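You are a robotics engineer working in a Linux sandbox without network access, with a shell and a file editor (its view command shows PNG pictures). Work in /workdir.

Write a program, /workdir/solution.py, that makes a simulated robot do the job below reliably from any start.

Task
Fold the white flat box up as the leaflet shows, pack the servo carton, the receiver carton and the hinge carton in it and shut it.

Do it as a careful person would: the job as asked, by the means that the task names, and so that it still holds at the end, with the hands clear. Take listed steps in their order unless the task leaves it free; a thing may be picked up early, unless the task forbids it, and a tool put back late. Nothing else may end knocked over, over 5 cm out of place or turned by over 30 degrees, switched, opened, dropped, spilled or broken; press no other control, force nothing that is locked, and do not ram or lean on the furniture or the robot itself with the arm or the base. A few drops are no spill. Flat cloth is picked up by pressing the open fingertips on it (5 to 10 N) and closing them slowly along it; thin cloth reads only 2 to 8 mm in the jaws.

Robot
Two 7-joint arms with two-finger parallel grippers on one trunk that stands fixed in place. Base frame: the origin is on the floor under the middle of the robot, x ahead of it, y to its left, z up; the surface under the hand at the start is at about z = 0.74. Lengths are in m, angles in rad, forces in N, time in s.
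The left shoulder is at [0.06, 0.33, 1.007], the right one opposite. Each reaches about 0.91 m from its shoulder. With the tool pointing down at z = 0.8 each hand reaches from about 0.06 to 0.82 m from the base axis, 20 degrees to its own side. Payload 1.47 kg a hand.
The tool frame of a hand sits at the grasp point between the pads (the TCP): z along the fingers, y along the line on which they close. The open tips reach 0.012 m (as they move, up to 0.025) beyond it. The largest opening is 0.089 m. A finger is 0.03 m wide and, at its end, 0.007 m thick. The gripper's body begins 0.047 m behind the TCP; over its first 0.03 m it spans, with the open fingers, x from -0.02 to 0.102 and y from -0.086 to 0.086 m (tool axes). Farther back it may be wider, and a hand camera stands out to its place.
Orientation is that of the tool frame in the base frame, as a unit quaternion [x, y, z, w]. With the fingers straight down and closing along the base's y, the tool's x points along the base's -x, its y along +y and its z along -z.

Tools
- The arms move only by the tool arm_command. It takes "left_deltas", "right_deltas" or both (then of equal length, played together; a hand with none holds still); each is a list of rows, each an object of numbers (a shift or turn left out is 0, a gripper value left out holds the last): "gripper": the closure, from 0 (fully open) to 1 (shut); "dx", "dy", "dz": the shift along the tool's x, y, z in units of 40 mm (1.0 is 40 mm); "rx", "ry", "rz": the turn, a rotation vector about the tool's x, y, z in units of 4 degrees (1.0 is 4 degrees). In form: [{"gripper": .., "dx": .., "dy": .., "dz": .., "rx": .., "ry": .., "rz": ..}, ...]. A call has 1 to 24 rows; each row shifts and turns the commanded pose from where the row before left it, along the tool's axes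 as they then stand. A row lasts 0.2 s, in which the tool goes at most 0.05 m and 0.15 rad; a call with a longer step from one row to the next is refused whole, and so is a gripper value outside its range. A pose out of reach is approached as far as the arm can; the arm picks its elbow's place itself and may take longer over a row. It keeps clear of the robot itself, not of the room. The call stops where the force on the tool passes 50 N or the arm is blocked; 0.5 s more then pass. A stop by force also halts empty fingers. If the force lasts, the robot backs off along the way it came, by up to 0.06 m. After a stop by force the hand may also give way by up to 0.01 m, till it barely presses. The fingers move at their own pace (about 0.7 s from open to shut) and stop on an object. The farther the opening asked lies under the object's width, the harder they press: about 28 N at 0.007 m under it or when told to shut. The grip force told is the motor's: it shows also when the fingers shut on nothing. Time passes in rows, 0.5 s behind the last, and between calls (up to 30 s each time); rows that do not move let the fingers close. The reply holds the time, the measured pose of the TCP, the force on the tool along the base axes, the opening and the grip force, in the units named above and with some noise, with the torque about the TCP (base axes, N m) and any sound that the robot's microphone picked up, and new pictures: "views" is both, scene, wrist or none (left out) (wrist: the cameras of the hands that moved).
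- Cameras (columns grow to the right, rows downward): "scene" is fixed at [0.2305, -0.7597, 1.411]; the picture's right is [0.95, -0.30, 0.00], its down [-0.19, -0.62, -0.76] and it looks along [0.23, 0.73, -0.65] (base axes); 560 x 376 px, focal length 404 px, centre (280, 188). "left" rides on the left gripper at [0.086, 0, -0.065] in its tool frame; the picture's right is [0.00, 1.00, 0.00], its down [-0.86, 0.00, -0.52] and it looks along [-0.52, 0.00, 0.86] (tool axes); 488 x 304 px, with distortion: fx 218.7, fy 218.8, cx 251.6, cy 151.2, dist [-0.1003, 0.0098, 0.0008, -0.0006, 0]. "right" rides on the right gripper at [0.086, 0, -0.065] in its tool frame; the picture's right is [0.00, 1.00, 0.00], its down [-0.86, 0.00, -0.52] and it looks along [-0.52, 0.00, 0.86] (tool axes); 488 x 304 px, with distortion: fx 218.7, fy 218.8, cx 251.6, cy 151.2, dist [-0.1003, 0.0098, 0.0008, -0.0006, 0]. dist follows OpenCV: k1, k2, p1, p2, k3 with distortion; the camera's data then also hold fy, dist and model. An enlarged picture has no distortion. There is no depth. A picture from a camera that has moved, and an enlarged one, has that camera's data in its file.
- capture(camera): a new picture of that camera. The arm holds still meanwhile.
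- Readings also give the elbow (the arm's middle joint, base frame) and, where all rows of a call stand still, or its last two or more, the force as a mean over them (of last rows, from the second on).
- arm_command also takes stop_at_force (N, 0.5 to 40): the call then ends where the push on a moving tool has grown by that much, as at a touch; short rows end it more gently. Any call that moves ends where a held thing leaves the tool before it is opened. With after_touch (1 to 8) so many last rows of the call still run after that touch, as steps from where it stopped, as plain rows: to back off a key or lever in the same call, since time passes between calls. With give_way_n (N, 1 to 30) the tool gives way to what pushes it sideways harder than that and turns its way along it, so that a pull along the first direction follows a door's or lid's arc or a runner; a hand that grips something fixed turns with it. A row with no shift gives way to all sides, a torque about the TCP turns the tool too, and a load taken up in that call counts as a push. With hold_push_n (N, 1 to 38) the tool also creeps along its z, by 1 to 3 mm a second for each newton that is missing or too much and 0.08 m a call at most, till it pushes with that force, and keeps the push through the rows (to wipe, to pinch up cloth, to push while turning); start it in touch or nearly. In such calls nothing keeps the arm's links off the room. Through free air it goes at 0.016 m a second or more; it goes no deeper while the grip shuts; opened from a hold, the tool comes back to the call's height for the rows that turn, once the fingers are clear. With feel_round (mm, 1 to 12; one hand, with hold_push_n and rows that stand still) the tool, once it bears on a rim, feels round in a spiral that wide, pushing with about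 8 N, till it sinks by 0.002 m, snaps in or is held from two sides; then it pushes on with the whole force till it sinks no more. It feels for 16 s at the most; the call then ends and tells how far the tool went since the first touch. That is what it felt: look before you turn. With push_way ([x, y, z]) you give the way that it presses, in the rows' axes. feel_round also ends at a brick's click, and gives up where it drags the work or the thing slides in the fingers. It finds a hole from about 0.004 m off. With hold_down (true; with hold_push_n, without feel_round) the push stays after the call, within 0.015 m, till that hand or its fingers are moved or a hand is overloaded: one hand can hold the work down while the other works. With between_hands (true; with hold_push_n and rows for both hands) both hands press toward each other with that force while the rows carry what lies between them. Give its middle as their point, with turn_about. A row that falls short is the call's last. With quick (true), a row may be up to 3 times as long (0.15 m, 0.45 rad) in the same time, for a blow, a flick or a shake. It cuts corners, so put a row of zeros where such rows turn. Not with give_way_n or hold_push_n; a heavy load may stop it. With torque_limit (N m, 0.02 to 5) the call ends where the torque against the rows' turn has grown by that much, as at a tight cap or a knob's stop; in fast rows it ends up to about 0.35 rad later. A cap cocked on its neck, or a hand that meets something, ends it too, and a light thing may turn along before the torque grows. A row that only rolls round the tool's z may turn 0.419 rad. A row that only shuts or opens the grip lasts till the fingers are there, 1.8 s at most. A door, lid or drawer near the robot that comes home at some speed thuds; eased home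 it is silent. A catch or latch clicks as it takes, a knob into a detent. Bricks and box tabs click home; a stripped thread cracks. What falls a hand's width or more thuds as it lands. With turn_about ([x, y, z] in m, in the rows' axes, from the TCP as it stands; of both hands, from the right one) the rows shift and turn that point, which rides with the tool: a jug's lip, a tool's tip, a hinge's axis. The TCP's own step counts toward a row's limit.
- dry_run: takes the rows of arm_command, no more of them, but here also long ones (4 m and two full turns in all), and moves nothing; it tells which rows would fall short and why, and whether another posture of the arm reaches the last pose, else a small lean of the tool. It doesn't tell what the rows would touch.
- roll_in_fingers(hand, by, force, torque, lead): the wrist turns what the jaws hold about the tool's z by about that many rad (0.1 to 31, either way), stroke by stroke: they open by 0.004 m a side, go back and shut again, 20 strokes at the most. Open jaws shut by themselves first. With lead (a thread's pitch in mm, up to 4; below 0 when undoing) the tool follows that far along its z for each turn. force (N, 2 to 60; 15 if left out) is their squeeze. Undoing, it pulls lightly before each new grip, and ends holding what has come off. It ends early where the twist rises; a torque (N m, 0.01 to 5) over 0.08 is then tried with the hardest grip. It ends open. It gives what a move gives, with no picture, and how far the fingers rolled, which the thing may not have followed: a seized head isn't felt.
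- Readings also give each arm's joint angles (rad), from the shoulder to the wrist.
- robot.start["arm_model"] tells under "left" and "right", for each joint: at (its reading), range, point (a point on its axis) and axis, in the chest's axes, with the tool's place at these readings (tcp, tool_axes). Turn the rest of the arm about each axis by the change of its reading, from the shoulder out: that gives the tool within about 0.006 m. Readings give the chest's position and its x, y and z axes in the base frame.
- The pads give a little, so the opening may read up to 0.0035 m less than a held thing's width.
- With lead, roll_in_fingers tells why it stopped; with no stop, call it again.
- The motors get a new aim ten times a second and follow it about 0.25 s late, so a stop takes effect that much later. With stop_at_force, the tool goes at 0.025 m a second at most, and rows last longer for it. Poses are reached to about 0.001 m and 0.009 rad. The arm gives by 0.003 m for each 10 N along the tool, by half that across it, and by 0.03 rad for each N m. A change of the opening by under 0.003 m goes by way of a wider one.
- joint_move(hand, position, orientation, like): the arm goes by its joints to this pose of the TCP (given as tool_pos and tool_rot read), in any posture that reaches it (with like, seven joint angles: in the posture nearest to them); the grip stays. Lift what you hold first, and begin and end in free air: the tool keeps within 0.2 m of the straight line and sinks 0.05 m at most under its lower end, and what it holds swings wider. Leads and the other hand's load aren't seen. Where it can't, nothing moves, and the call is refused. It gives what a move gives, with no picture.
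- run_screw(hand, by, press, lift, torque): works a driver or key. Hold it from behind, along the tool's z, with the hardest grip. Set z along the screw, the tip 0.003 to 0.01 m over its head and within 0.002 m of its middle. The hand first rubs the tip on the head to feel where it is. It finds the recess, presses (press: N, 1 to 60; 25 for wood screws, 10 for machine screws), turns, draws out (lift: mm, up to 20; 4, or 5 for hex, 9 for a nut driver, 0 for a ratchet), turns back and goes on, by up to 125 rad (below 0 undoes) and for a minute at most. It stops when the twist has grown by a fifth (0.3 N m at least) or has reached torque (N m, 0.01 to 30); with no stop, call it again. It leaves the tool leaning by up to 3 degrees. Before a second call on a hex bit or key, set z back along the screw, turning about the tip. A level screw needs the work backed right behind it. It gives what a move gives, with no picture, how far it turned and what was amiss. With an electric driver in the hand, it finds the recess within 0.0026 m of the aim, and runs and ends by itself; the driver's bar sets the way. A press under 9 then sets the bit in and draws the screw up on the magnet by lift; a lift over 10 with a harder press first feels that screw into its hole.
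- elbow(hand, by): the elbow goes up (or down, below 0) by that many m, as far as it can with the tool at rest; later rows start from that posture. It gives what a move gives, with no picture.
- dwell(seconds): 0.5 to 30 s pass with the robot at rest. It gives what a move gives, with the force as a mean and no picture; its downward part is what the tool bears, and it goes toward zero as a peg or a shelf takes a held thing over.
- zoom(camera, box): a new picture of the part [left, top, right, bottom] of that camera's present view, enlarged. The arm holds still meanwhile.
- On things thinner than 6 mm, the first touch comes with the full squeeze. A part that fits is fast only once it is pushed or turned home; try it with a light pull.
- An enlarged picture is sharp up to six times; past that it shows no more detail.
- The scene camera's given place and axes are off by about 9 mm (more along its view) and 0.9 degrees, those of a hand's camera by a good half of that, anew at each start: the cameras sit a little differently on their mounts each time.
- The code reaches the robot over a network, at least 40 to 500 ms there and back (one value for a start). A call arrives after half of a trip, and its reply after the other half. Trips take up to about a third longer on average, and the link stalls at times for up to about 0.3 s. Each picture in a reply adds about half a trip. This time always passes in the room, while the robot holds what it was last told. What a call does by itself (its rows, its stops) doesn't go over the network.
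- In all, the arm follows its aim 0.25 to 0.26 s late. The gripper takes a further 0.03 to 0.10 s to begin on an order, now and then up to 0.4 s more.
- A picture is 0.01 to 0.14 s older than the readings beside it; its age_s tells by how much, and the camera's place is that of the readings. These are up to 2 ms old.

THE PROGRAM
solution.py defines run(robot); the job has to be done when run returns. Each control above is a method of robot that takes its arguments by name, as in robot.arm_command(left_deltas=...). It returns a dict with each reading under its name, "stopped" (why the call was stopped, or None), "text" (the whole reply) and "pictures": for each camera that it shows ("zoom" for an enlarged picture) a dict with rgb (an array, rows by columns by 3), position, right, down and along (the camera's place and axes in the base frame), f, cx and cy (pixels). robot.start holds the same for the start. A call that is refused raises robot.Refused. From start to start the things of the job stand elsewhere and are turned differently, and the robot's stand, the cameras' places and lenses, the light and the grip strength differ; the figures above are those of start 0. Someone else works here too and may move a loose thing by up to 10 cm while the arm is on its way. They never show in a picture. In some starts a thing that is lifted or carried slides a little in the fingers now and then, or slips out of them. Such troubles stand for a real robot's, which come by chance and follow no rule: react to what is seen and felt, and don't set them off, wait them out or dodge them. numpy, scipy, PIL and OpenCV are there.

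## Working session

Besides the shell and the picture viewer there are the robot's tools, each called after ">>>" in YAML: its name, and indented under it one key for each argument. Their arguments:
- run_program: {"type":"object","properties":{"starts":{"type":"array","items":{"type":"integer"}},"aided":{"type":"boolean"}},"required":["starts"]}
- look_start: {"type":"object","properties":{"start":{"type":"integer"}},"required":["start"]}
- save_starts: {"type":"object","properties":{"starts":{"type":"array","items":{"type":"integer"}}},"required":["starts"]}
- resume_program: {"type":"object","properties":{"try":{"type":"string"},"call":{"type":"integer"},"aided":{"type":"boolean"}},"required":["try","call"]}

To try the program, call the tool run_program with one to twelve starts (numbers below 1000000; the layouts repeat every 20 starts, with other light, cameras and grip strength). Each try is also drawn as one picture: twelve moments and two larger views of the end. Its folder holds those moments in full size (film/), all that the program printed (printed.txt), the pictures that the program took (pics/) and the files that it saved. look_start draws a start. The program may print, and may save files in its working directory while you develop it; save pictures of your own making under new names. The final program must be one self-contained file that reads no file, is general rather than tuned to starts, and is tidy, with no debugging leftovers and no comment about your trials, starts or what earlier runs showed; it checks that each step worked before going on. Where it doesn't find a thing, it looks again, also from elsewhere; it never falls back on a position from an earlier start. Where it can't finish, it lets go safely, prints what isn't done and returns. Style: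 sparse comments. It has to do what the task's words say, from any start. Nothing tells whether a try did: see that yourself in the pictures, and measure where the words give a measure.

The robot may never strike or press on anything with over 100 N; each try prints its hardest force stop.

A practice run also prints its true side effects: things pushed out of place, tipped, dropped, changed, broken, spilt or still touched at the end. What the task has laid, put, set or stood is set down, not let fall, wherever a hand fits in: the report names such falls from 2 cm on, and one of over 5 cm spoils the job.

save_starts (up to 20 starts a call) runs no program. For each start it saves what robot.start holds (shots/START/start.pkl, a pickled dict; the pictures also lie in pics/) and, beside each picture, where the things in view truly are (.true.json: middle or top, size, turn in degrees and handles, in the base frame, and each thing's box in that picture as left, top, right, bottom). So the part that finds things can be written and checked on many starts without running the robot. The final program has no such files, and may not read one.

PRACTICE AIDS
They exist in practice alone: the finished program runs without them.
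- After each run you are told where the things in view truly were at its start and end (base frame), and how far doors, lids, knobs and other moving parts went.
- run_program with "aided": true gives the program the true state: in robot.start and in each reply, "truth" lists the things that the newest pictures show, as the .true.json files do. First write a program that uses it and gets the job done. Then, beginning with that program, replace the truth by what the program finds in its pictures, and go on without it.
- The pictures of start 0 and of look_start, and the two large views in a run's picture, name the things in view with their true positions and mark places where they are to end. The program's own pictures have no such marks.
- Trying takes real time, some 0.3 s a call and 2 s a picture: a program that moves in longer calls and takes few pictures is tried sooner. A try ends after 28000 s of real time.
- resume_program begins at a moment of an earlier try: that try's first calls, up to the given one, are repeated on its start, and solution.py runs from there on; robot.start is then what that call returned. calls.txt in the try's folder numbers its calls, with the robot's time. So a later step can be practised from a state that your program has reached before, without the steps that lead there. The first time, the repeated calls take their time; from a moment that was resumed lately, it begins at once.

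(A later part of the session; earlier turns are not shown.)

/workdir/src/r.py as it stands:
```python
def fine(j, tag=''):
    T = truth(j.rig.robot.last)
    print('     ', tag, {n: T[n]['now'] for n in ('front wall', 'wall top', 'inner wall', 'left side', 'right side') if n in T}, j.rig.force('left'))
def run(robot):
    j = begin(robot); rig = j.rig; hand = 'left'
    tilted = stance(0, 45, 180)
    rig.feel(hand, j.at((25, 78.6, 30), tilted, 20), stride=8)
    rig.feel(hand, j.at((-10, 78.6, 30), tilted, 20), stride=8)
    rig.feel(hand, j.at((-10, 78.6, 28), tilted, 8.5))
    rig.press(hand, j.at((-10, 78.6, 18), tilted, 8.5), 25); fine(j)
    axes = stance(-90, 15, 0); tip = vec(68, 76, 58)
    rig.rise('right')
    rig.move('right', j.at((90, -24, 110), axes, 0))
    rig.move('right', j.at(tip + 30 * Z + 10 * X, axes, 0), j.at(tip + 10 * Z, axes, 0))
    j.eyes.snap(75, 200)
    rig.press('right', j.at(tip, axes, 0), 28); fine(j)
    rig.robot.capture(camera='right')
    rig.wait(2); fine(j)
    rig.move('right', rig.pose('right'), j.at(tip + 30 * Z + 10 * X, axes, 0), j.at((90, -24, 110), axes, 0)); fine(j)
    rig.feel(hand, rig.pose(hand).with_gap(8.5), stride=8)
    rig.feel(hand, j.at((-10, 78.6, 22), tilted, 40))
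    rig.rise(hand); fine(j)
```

```bash
cd /workdir && cat build.sh && wc -l src/* && cat src/a_motion.py
```

```text
#!/bin/bash
cd /workdir; cat src/a_motion.py src/z_truth.py src/c_job.py src/z_debug.py src/r.py > solution.py; python3 -m py_compile solution.py
  224 src/a_motion.py
  256 src/b_vision.py
  416 src/c_job.py
   22 src/r.py
   20 src/r10.py
   20 src/r2.py
   50 src/r23.py
   28 src/r3.py
   19 src/r4.py
   13 src/r5.py
   13 src/r6.py
   23 src/r7.py
   38 src/r8.py
   16 src/r9.py
   87 src/x1.py
   90 src/x2.py
   62 src/z_debug.py
   47 src/z_truth.py
 1444 total
"""Folds a flat mailer box, packs three cartons into it and shuts it.

Lengths are in mm, angles in degrees, forces in N. The box frame lies on the table under the
middle of the box's floor: y points to the front wall, x to the side that is far from the robot.
"""
import re

import cv2
import numpy as np
from scipy.optimize import least_squares
from scipy.spatial.transform import Rotation

HANDS = ("left", "right")
X, Y, Z = np.eye(3)
OPEN = 88.6
TABLE = 740.0
SHOULDER = {"left": np.array([60.0, 330.0, 0.0]), "right": np.array([60.0, -330.0, 0.0])}


class Failed(Exception):
    pass


def sin(a):
    return np.sin(np.radians(a))


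def cos(a):
    return np.cos(np.radians(a))


def vec(*v):
    return np.array(v, float)


def turn(axis, angle):
    return Rotation.from_rotvec(np.radians(angle) * np.asarray(axis, float)).as_matrix()


def heading(angle):
    return vec(cos(angle), sin(angle), 0)


def steps(a, b, size):
    """Values after a, up to b, at most size apart."""
    return np.linspace(a, b, int(np.ceil(abs(b - a) / size - 1e-9)) + 1)[1:]


def stance(camera, lean=0.0, toward=0.0):
    """Fingers down, the camera on the given heading, the wrist leaning toward another."""
    return turn(np.cross(Z, heading(toward)), lean) @ turn(Z, camera) @ np.diag([1.0, -1.0, -1.0])


def tip_reach(gap):
    """How far the fingertips stand beyond the TCP; the fingers swing on 55 mm links."""
    return np.sqrt(55.0 ** 2 - (gap / 2 - 9) ** 2) - 29.95


def outward(hand, point):
    """The level direction from the hand's shoulder to a point."""
    way = (point - SHOULDER[hand]) * (X + Y)
    return way / np.linalg.norm(way)


class Pose:
    """A hand's place, given by the point midway between its fingertips."""

    def __init__(self, tip, axes, gap):
        self.tip, self.axes, self.gap = np.array(tip, float), axes, gap

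    @property
    def tcp(self):
        return self.tip - tip_reach(self.gap) * self.axes[:, 2]

    def moved(self, by):
        return Pose(self.tip + by, self.axes, self.gap)

    def at_height(self, z):
        return self.moved(Z * (TABLE + z - self.tip[2]))

    def with_gap(self, gap):
        return Pose(self.tip, self.axes, gap)

    def toward(self, other, stride, least=1):
        spin = Rotation.from_matrix(self.axes.T @ other.axes).as_rotvec()
        way = max(np.linalg.norm(other.tip - self.tip), np.linalg.norm(other.tcp - self.tcp))
        n = max(least, int(np.ceil(max(way / stride, np.degrees(np.linalg.norm(spin)) / 7) - 1e-6)))
        return [Pose(self.tip + (other.tip - self.tip) * k / n,
                     self.axes @ Rotation.from_rotvec(spin * k / n).as_matrix(), other.gap)
                for k in range(1, n + 1)]


class Rig:
    """Moves the hands by absolute poses."""

    def __init__(self, robot):
        self.robot = robot
        self.reply = robot.start
        self.clicks = 0
        self.aim = {hand: self.pose(hand) for hand in HANDS}

    def call(self, control, **arguments):
        self.reply = getattr(self.robot, control)(**arguments)
        self.clicks += sum(line.count("click") for line in self.reply["text"].splitlines() if line.startswith("heard"))

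    def pose(self, hand):
        axes = Rotation.from_quat(self.reply[hand + "_tool_rot"]).as_matrix()
        gap = float(np.clip(1000 * self.reply[hand + "_finger_gap"], 0, OPEN))
        return Pose(1000 * vec(*self.reply[hand + "_tool_pos"]) + tip_reach(gap) * axes[:, 2], axes, gap)

    def force(self, hand):
        return vec(*self.reply.get(hand + "_mean force", self.reply[hand + "_wrist_force"]))

    def rows(self, hand, poses):
        rows, last = [], self.aim[hand]
        for pose in poses:
            shift = last.axes.T @ (pose.tcp - last.tcp) / 40
            spin = Rotation.from_matrix(last.axes.T @ pose.axes).as_rotvec(degrees=True) / 4
            row = dict(zip(("dx", "dy", "dz", "rx", "ry", "rz"), np.r_[shift, spin].round(7).tolist()))
            if pose.gap != last.gap:
                row["gripper"] = float(np.clip(1 - pose.gap / OPEN, 0, 1))
            rows.append(row)
            last = pose
        return rows

    def play(self, paths):
        """Plays one pose a row. Raises Failed where an arm is stopped or falls short."""
        n = max(map(len, paths.values()))
        paths = {hand: path + [path[-1]] * (n - len(path)) for hand, path in paths.items()}
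        while n:
            size = int(np.ceil(n / np.ceil(n / 24)))
            self.call("arm_command", **{hand + "_deltas": self.rows(hand, path[:size]) for hand, path in paths.items()})
            text, stopped = self.reply["text"], self.reply["stopped"]
            if stopped:
                before = dict(self.aim)
                for hand in HANDS:
                    self.aim[hand] = self.pose(hand)
                if "left the tool" not in text:
                    raise Failed(f"an arm was stopped: {stopped}")
                # Card that slides off one of two fingers ends the call, and both arms go slack.
                done = int(re.search(r"row (\d+)", text + " row %d" % size).group(1)) - 1
                rest = {hand: paths.get(hand, [before[hand]] * n)[done:] for hand in HANDS}
                back = {hand: self.path(hand, path[:1], 6.0) for hand, path in rest.items()}
                self.play(back)
                return self.play(rest)
            for hand, path in paths.items():
                self.aim[hand] = path[size - 1]
            for hand, path in paths.items():
                if hand + " hand out of reach" in text:
                    self.aim[hand] = self.pose(hand)
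                    if np.linalg.norm(self.aim[hand].tip - path[size - 1].tip) > 8:
                        raise Failed(f"the {hand} hand fell short")
            paths, n = {hand: path[size:] for hand, path in paths.items()}, n - size

    def path(self, hand, poses, stride):
        path = [self.aim[hand]]
        for pose in poses:
            path += path[-1].toward(pose, stride)
        return path[1:]

    def move(self, hand, *poses, stride=25.0, still=0):
        path = self.path(hand, poses, stride)
        self.play({hand: path + [path[-1]] * still})

    def together(self, *pairs, stride=25.0, still=0):
        """Moves both hands in step."""
        paths = {hand: [self.aim[hand]] for hand in HANDS}
        for pair in pairs:
            n = max(len(paths[hand][-1].toward(pair[hand], stride)) for hand in HANDS)
            for hand, path in paths.items():
                path += path[-1].toward(pair[hand], stride, n)
        self.play({hand: path[1:] + [path[-1]] * still for hand, path in paths.items()})

    def feel(self, hand, *poses, stride=4.0):
        """Moves, then gives the mean force on the tool."""
        self.move(hand, *poses, stride=stride, still=3)
        return self.force(hand)

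    def wait(self, seconds):
        self.call("dwell", seconds=seconds)

    def jump(self, hand, pose):
        """Goes there by the joints, with the elbow up."""
        side = np.sign(SHOULDER[hand][1])
        out = outward(hand, pose.tip)
        base = -side * np.arctan2(out[1], out[0])
        wrist = (base + side * np.arctan2(pose.axes[1, 0], pose.axes[0, 0]) + np.pi) % (2 * np.pi) - np.pi
        if abs(pose.gap - self.aim[hand].gap) > 0.5:
            self.move(hand, self.aim[hand].with_gap(pose.gap))
        self.call("joint_move", hand=hand, position=(pose.tcp / 1000).tolist(),
                  orientation=Rotation.from_matrix(pose.axes).as_quat().tolist(),
                  like=[float(base), 0.2, 0.0, 2.1, 0.0, 0.9, float(wrist)])
        self.aim[hand] = pose
        if self.reply["stopped"]:
            self.aim = {hand: self.pose(hand) for hand in HANDS}
            raise Failed(f"an arm was stopped: {self.reply['stopped']}")

    def rise(self, hand, height=110.0):
        """Takes the load off the hand and lifts it."""
        now = self.pose(hand)
        if now.tip[2] < TABLE + height - 5:
            now = now.with_gap(min(OPEN, self.aim[hand].gap + 12))
            self.move(hand, now, now.moved(6 * Z), now.at_height(height))

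    def travel(self, hand, pose, height=110.0):
        """Goes to a place above the pose."""
        self.rise(hand, height)
        pose = pose.at_height(max(height, pose.tip[2] - TABLE))
        try:
            self.jump(hand, pose)
        except self.robot.Refused:
            self.move(hand, pose)

    def press(self, hand, pose, force):
        """Comes down to the pose, where the hand should touch, and presses straight down."""
        way = -0.4 * outward(hand, pose.tip) - Z
        push = self.feel(hand, pose, pose.moved(5 * way), stride=6)
        for _ in range(7):
            if abs(push[2] - force) < 3:
                return
            give = np.clip((self.pose(hand).tcp - self.aim[hand].tcp)[2] / max(push[2], 1), 0.15, 0.7)
            depth = np.clip((force - push[2]) * give, -6, 10 if push[2] > 3 else 4)
            push = self.feel(hand, self.aim[hand].moved(depth * way + 0.4 * push * (X + Y)))
        raise Failed(f"the {hand} hand found nothing firm to press on")
```

```bash
cd /workdir && cat src/c_job.py
```

```text
class Crease:
    """Poses that put the pad of the outer finger at a place given from a level crease."""

    def __init__(self, job, hinge, out, camera):
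        self.job, self.hinge, self.out, self.camera = job, vec(*hinge, 0), out, camera

    def pad(self, r, z, lean=8.0, gap=40.0):
        axes = stance(self.camera, lean, self.out)
        inward = -axes[:, 1] * np.sign(axes[:, 1] @ heading(self.out))
        return self.job.at(self.hinge + r * heading(self.out) + z * Z + inward * gap / 2, axes, gap)

    def arc(self, angle, r, dz=0.0, **hand):
        return self.pad(r * cos(angle) + 1.5 * sin(angle), r * sin(angle) + 1.5 - 1.5 * cos(angle) + dz, **hand)

    def angle(self, pose):
        """How far a panel is folded whose outside the pad touches."""
        out = self.job.box.axes @ heading(self.out)
        tip = pose.tip + pose.axes[:, 1] * np.sign(pose.axes[:, 1] @ out) * pose.gap / 2
        arm = tip - self.job.box.place(self.hinge + 1.5 * Z)
        return (np.degrees(np.arctan2(arm[2], arm @ out) - 1.5 / np.hypot(arm[2], arm @ out)) + 90) % 360 - 90


class Job:
    def __init__(self, robot):
        self.rig = Rig(robot)
        self.box = Box()
        self.eyes = Eyes(self.rig, self.box)

    def at(self, tip, axes, gap):
        return Pose(self.box.place(vec(*tip)), self.box.axes @ axes, gap)

    def hover(self, hand, tip, axes, gap, height=110.0):
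        """Goes above a place on the box and finds the box anew from there."""
        self.rig.travel(hand, self.at(tip, axes, gap), height)
        self.eyes.track(hand)

    def hold(self, hand, y, lean, gap, force=27.0):
        """Pins the box to the table with two fingertips, the wrist leaning to its own side."""
        side = 90 if hand == "left" else -90
        tip, axes = vec(0, y, 3 + 15 * sin(lean)), stance(side, lean, side)
        self.hover(hand, tip, axes, gap)
        self.rig.move(hand, self.at(tip + 8 * Z, axes, gap))
        self.rig.press(hand, self.at(tip, axes, gap), force)

    def park(self, hand):
        side = 1 if hand == "left" else -1
        self.rig.travel(hand, self.at((0, 250 * side, 200), stance(90 * side), OPEN))

    def survey(self):
        rig, eyes = self.rig, self.eyes
        for hand, y in (("left", 170), ("right", -230)):
            rig.travel(hand, Pose(vec(320, y, TABLE + 300), stance(180), OPEN))
        for hand in HANDS:
            eyes.track(hand)
        self.park("left")
        for hand, side in (("right", -1), ("left", 1)):
            for camera, height, lean in ((-90 * side, 170, 0), (0, 110, 0), (90 * side, 130, 15)):
                tip = self.box.place(vec(0, 60 * side, height)) + 30 * heading(camera)
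                rig.travel(hand, Pose(tip, stance(camera, lean, 90 * side), OPEN))
                eyes.track(hand)
            self.park(hand)

    def free_place(self, x, outline, room, limit):
        """The box's place that is farthest to the left with this much room to the cartons."""
        corners = np.vstack([carton.corners() for carton in self.eyes.cartons.values()])
        for y in np.arange(-330, limit, 5):
            if min(-cv2.pointPolygonTest(outline.astype("f4"), (cx - x, cy - y - 5), True) for cx, cy, _ in corners) < room:
                break
        return vec(x, y, TABLE)

    def square_up(self, goal):
        """Slides the blank, caught between two fingertips in opposite notches, square to the robot."""
        rig, box = self.rig, self.box
        tilted = stance(0, 25, 180)

        def pegs(loose, z):
            return {"left": self.at((-99.3 - 10 * loose, 153.3 + 10 * loose, z), stance(90), 0),
                    "right": self.at(vec(114 + 16 * loose, -144.2 - 7 * loose, z) + 15 * tilted[:, 0], tilted, 0)}

        for _ in range(4):
            if np.linalg.norm(goal - box.origin) < 8 and abs(box.yaw) < 3:
                return
            for hand in HANDS:
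                rig.travel(hand, pegs(1, 0)[hand])
            for hand in HANDS:
                self.eyes.track(hand)
            rig.together(pegs(1, 8))
            rig.together(pegs(1, 0), stride=4, still=3); note('left'); note('right')
            if all(rig.pose(hand).tip[2] < rig.aim[hand].tip[2] + 2 for hand in HANDS):
                way, middle = [pegs(0, 0)], vec(0, -69, 0)
                start, yaw = box.place(middle), box.yaw
                for k in steps(0, 1, 0.1):
                    box.yaw = (1 - k) * yaw
                    box.origin = start + k * (goal + middle - start) - box.axes @ middle
                    way.append(pegs(0, 0))
                rig.together(*way, stride=4, still=3); note('left'); note('right')
                rig.together(pegs(0.4, 0), stride=5)
            rig.together(pegs(0.4, 110))
            self.eyes.track("left")
        raise Failed("the blank would not slide into place")

    def shift(self, goal):
        """Slides the box by its finished front wall."""
        rig, box = self.rig, self.box
        grip = (0, 78.4, 30), stance(0), 5.0
        self.hover("left", *grip[:2], 40)
        self.pinch("left", self.at(*grip))
        box.origin, box.yaw = goal, 0.0
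        rig.feel("left", self.at(*grip), stride=12)
        rig.feel("left", self.at(*grip).with_gap(30))
        rig.rise("left")

    def inspect(self, hand, x, y, camera, gap=OPEN):
        self.hover(hand, vec(x, y, 130) - 40 * heading(camera), stance(camera), gap)

    def catch_edge(self, hand, crease, length, preload):
        """Lifts a flat panel by pushing a pad against its cut edge. True if it came along."""
        rig = self.rig
        out = self.box.axes @ heading(crease.out)
        near = np.linalg.norm((crease.pad(length, 0).tip - SHOULDER[hand])[:2]) < 245
        gap = 70.0 if near else 40.0
        rig.move(hand, crease.pad(length + 8, 40, gap=gap), crease.pad(length + 7, 5, gap=gap))
        for low in (-0.5, -1.5, -2.5):
            if rig.feel(hand, crease.pad(length + 6, low, gap=gap))[2] > 1.5:
                break
        else:
            low = 0.3
        # A push away from the shoulder bends the arm down, one toward it up.
        slope = 0.1 - 0.25 * out @ outward(hand, rig.aim[hand].tip)
        way, depth = [crease.pad(length - 1, low, gap=gap)], 13.0
        for _ in range(4):
            push = rig.feel(hand, *way, crease.pad(length - depth, low + slope * depth, gap=gap), stride=3)
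            load, way = push @ out - 0.6 * max(push[2], 0), []
            if push @ out < 3:
                return False
            if load > preload - 1.5 and push[2] < 5:
                break
            low += 1.0 * (push[2] > 5)
            depth += np.clip(1.2 * (preload - load), 0, 4)
        arcs = [crease.arc(a, length - depth + (depth - 13) * max(a - 30, 0) / 30, low + slope * depth, gap=gap)
                for a in (2, 5, *steps(5, 60, 5))]
        caught = rig.feel(hand, *arcs) @ out > 2.5
        rig.move(hand, crease.arc(35, length + 4, gap=gap), crease.pad(length + 6, 8, gap=gap), stride=8)
        return caught

    def raise_panel(self, hand, catch, fold, length, angle, wait=3.0):
        """Lifts a panel at one place along its crease and overbends it at another."""
        rig = self.rig
        for preload in (11.5, 13.5, 15.0):
            rig.travel(hand, catch.pad(length - 10, 0))
            self.eyes.track(hand)
            if self.catch_edge(hand, catch, length, preload):
                break
        else:
            raise Failed("a panel's edge would not lift")
        self.eyes.track(hand)
        r = length - 13
        rig.move(hand, catch.pad(length, 3, gap=rig.aim[hand].gap),
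                 *[catch.arc(a, r) for a in steps(0, 75, 8)], stride=6)
        start, r = 75, length - 11
        if fold is not catch:
            rig.move(hand, catch.arc(40, r), catch.pad(length - 4, 15), fold.pad(length - 4, 15), stride=15)
            start = 30
        push = rig.feel(hand, *[fold.arc(a, r) for a in steps(start, angle + 4, 8)], stride=8)
        asked = angle + 4
        for _ in range(4):
            missing = angle - fold.angle(rig.pose(hand))
            if missing < 1.5 or np.linalg.norm(push) > 24:
                break
            asked += min(10, 1.3 * missing)
            push = rig.feel(hand, fold.arc(asked, r))
        if wait:
            rig.wait(wait)
        rig.move(hand, *[fold.arc(a, r) for a in steps(asked, 0.6 * angle - 25, 12)], stride=12)

    def raise_side(self, sx):
        catch, fold = (Crease(self, (96.5 * sx, y), 90 - 90 * sx, -90) for y in (32, -35))
        self.raise_panel("right", catch, fold, 53.5, 149)

    def fold_ear(self, hand, sx, sy, angle=153):
        """Sweeps the ear in with the shut fingers, low down, where the soft side wall is stiffest."""
        def peg(a):
            axes = stance(0, 22 * sin(max(a, 0)), 90 * sy)
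            along, out = vec(-sx * sin(a), sy * cos(a), 0), vec(sx * cos(a), sy * sin(a), 0)
            girth = (np.array([(15, 6), (8, 12.5)]) @ np.abs(out @ axes[:, :2])).max()
            return self.at(vec(97 * sx, 78.3 * sy, 10) + 42 * along + (1.5 + girth) * out, axes, 0)

        rig = self.rig
        start = (148 * sx, 108 * sy, 10)
        self.hover(hand, start, stance(0), 0)
        rig.move(hand, self.at(start, stance(0), 0))
        rig.feel(hand, *[peg(a) for a in steps(-30, angle, 10)], stride=10)
        rig.wait(3)
        rig.move(hand, *[peg(a) for a in steps(angle, 60, 15)], stride=15)

    def crease_inner_wall(self):
        crease = Crease(self, (0, 138), 90, 0)
        self.raise_panel("left", crease, crease, 53, 121)

    def pinch(self, hand, pose):
        """Comes along the tool onto a panel and shuts the fingers on it."""
        rig = self.rig
        rig.move(hand, pose.moved(-45 * pose.axes[:, 2]).with_gap(40), pose.with_gap(40))
        rig.move(hand, pose.with_gap(pose.gap + 10), still=2)
        rig.move(hand, pose, still=2)
        if rig.pose(hand).gap < 1.2:
            raise Failed("the fingers missed the panel")

    def nudge_side(self, sx):
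        """Pushes a side upright, so that its ear no longer props up the top of the front wall."""
        def pad(x):
            return vec(sx * (x - 20), -45, 35), stance(-90, 25, -90), 40

        self.hover("right", *pad(112))
        self.rig.move("right", self.at(*pad(112)))
        for x in (99, 97.5, 96):
            if sx * self.rig.feel("right", self.at(*pad(x)))[0] > 4 or self.rig.clicks:
                break
        self.rig.move("right", self.at(*pad(108)))

    def roll_front(self):
        def grip(a, lean, gap=0.0):
            axes = stance(0, lean, 90)
            return self.at(vec(0, 81.7 + 59.7 * cos(a), 1.5 + 59.7 * sin(a)) - 25 * axes[:, 2], axes, gap)

        rig, hand = self.rig, "left"
        rig.clicks = 0
        self.hover(hand, (0, 165, 0), stance(0, 20, 90), 40)
        self.pinch(hand, grip(0, 20))
        rig.feel(hand, *[grip(a, 20 - a / 2) for a in steps(0, 60, 6)], stride=8)
        rig.feel(hand, *[grip(a, -5) for a in steps(60, 30, 10)], grip(30, -5, OPEN), stride=10)
        self.eyes.track(hand)
        wall = Crease(self, (20, 81.7), 90, 0)
        rig.feel(hand, wall.pad(75, 14, 35, OPEN),
                 *[wall.arc(a, 49, lean=32 + a / 5, gap=OPEN) for a in steps(12, 87, 8)], stride=10)
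        rig.feel(hand, wall.arc(87, 49, lean=50, gap=44))
        rig.feel(hand, wall.arc(87, 49, lean=0, gap=44))
        for a in (30, 45, 60):
            rig.feel(hand, wall.pad(3.5, 61 - 42 * sin(a), 0, 5.5 + 42 * cos(a)))
        rig.feel(hand, wall.pad(2.5, 18, 0, 22))
        rig.feel(hand, wall.pad(2, 18, 0, 14))
        rig.feel(hand, self.at((20, 78.6, 18), stance(0), 0))
        # With the double wall loosely between the fingers, the tilted palm presses its top down.
        tilted = stance(0, 45, 180)
        rig.feel(hand, self.at((20, 78.6, 18), stance(0), 20))
        rig.feel(hand, self.at((-10, 78.6, 30), tilted, 20), stride=8)
        rig.feel(hand, self.at((-10, 78.6, 28), tilted, 8.5))
        rig.press(hand, self.at((-10, 78.6, 18), tilted, 8.5), 25)
        self.press_top()
        if not rig.clicks:
            for sx in (-1, 1):
                self.nudge_side(sx)
            self.press_top()
        rig.feel(hand, rig.pose(hand).with_gap(8.5), stride=8)
        rig.feel(hand, self.at((-10, 78.6, 22), tilted, 40))
        rig.rise(hand)
        if not rig.clicks:
            raise Failed("the front wall's tabs did not click home")

    def press_top(self):
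        rig, axes = self.rig, stance(-90, 15, 0)
        way = [self.at(tip, axes, 0) for tip in ((90, -24, 110), (78, 76, 88), (68, 76, 68))]
        rig.rise("right")
        rig.move("right", *way)
        rig.press("right", self.at((68, 76, 58), axes, 0), 27)
        rig.move("right", rig.pose("right").with_gap(0), *way[::-1])

    def press_front(self, lean, force):
        axes = stance(90, lean, 90)
        tip = vec(0, 78.5 + 4.7 * (lean > 0), 55.8)
        self.hover("left", tip, axes, 0)
        self.rig.move("left", self.at(tip + 8 * Z, axes, 0))
        self.rig.press("left", self.at(tip, axes, 0), force)

    def raise_wing(self, sx):
        catch, fold = (Crease(self, (92.6 * sx, y), 90 - 90 * sx, -90) for y in (-202, -250))
        self.raise_panel("right", catch, fold, 45, 158)

    def raise_flap(self):
        crease = Crease(self, (0, -287.4), -90, 0)
        self.raise_panel("right", crease, crease, 44, 100, wait=0)

    def on_lid(self, wall, slope, d, lean, gap, off=0.0):
        """The front fingertip on the outside of the lid, d from its crease. A shut lid has slope 0."""
        hinge = vec(0, -81.7 - 52.8 * cos(wall), 1.5 + 52.8 * sin(wall))
        along, out = vec(0, cos(slope), sin(slope)), vec(0, -sin(slope), cos(slope))
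        finger = hinge + d * along + (off + 1.5 + 2.5 * abs(sin(slope - lean))) * out
        return self.at(finger - (gap / 2 + 2.5) * vec(0, cos(lean), sin(lean)), stance(0, lean, -90), gap)

    def raise_back(self):
        def grip(a, gap=0.0, s=22.0):
            axes = stance(0, 33 - 0.7 * a, -90)
            return self.at(vec(0, -81.7 - 207 * cos(a), 1.5 + 207 * sin(a)) - s * axes[:, 2], axes, gap)

        def behind(a, d=130.0):
            return self.on_lid(min(a, 90), 180 - a, d, max(50, 81 - 0.35 * a), 0)

        rig, hand = self.rig, "right"
        self.hover(hand, (0, -330, 0), stance(0, 33, -90), 40)
        self.pinch(hand, grip(0))
        rig.feel(hand, *[grip(a) for a in steps(0, 30, 4)], stride=15)
        rig.feel(hand, *[grip(a) for a in steps(30, 64, 4)], stride=15)
        rig.wait(2)
        rig.feel(hand, *[grip(a) for a in steps(64, 34, 6)], grip(34, 50), stride=25)
        rig.move(hand, grip(34, 50, 80))
        self.eyes.track(hand)
        rig.move(hand, self.at((0, -325, 160), stance(0, 45, -90), 0), behind(18, 180), behind(18))
        rig.feel(hand, *[behind(a) for a in steps(18, 102, 6)], stride=20)
        rig.wait(3)
        rig.feel(hand, *[behind(a) for a in steps(102, 36, 10)], stride=30)

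    def fold(self):
        rig = self.rig
        self.square_up(self.free_place(max(400, self.eyes.edge + 170), BLANK, 32, self.box.origin[1] + 20))
        self.park("right")
        self.hold("left", 45, 22, 50)
        for sx in (-1, 1):
            self.raise_side(sx)
            self.inspect("right", 96 * sx, -120, -90)
        for sx in (1, -1):
            self.fold_ear("right", sx, -1)
        self.inspect("right", 0, -130, -90)
        self.park("left")
        self.hold("right", -24, 28, 70)
        for sx in (1, -1):
            self.fold_ear("left", sx, 1)
        self.inspect("left", 0, 130, 90)
        self.crease_inner_wall()
        self.roll_front()
        self.inspect("left", 0, 130, 90)
        self.park("right")
        self.shift(self.free_place(self.box.origin[0], TRAY, 60, self.box.origin[1] + 100))

    def fold_lid(self):
        rig = self.rig
        rig.travel("right", self.at((-60, -330, 150), stance(-90), 40))
        self.hold("left", -190, 28, 50)
        for sx in (-1, 1):
            self.raise_wing(sx)
            self.inspect("right", 92 * sx, -330, -90)
        self.raise_flap()
        self.hold("left", -10, 15, 70, 20)
        self.raise_back()
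        self.inspect("left", 0, 80, 90)

    def pack(self):
        rig = self.rig
        for name, place in zip(("servo", "receiver", "hinge"), ((-46, -24), (46, -24), (0, 26))):
            for height in (110, 45):
                t = self.eyes.cartons[name]
                camera, width = (t.yaw + 60) % 180 - 60 if height > 100 else camera + (t.yaw - camera + 90) % 180 - 90, t.size[1]
                grasp = Pose(t.centre, stance(camera), width + 22).at_height(height)
                (rig.travel if height > 100 else rig.move)("left", grasp)
                self.eyes.track("left")
            grasp = Pose(self.eyes.cartons[name].centre, grasp.axes, grasp.gap).at_height(4)
            rig.move("left", grasp.at_height(45), grasp)
            rig.feel("left", Pose(grasp.tip, grasp.axes, width - 6))
            rig.move("left", rig.aim["left"].at_height(110))
            self.eyes.track("left")
            rig.move("left", self.at((*place, 110), stance(0), width - 6))
            self.eyes.track("left")
            goal = self.at((*place, 7), stance(0), width - 6)
            rig.move("left", goal.moved(8 * Z))
            rig.feel("left", goal)
            rig.feel("left", goal.with_gap(width + 10))
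            rig.rise("left")
        self.inspect("left", 0, 80, 90)

    def on_flap(self, slope, pitch, r):
        """A corner of the shut fingertips on the outside of the flap, which points down by pitch."""
        hinge = vec(0, -81.7 + 152.9 * cos(slope), 54.3 + 152.9 * sin(slope))
        corner = hinge + r * vec(0, cos(pitch), -sin(pitch)) + 1.5 * vec(0, sin(pitch), cos(pitch))
        axes = stance(90, 25, 90)
        return self.at(corner + 15 * axes[:, 0], axes, 0)

    def shut(self):
        def lid(slope):
            lean = np.interp(slope, (0, 33, 42, 54), (8, 41, 38, 50))
            return self.on_lid(90, slope, np.interp(slope, (42, 85), (82, 130)), lean, OPEN)

        rig = self.rig
        self.press_front(28, 20)
        rig.feel("right", *[self.on_lid(a, 180 - a, 130, max(50, 81 - 0.35 * a), OPEN * (a - 30) / 60)
                            for a in steps(24, 90, 6)], stride=20)
        rig.feel("right", *[lid(e) for e in steps(90, 60, 5)], stride=15)
        rig.feel("right", *[lid(e) for e in steps(60, 42, 3)], stride=15)
        rig.feel("right", *[lid(e) for e in steps(42, 33, 3)], stride=15)
        self.eyes.track("left")
        rig.feel("left", rig.pose("left"), self.at((0, 92, 62), stance(90, 28, 90), 0),
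                 self.at((0, 150, 90), stance(90, 25, 90), 0), stride=12)
        rig.feel("right", *[lid(e) for e in steps(33, 23, 3)], stride=10)
        self.eyes.track("left")
        rig.feel("left", self.at((0, 150, 125), stance(90, 25, 90), 0), self.on_flap(23, -15, 27), stride=20)
        for p0, p1 in ((0, 50), (50, 80), (80, 100), (100, 110)):
            rig.feel("left", *[self.on_flap(23, p, 27) for p in steps(p0, p1, 10)]); note('right')
        for e0, e1 in ((23, 17), (17, 12)):
            slopes = [*steps(e0, e1, 1.5), e1, e1, e1]
            rig.play({"right": [lid(e) for e in slopes],
                      "left": [self.on_flap(e, 110, min(27, 7 + e)) for e in slopes]})
            note('left'); note('right')
        rig.feel("left", rig.aim["left"].moved(self.box.axes @ vec(0, 25, 8)))
        rig.feel("right", *[lid(e) for e in steps(12, 2, 2)])
        rig.move("left", self.at((0, 100, 100), stance(90, 10, 90), 0), self.at((0, 55, 90), stance(90, 10, 90), 0))
        rig.feel("left", self.at((0, 55, 58.5), stance(90, 10, 90), 0))
        rig.wait(4)
        rig.feel("right", self.on_lid(90, 2, 76, 12, OPEN, 20))
        self.park("right")
        rig.rise("left")
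        note()
        self.inspect("left", 0, 130, 90)
        self.hover("left", (0, 150, 110), stance(90, 30, 90), OPEN)
        self.inspect("left", 100, 0, 0)
        self.park("left")
        self.eyes.snap()
```

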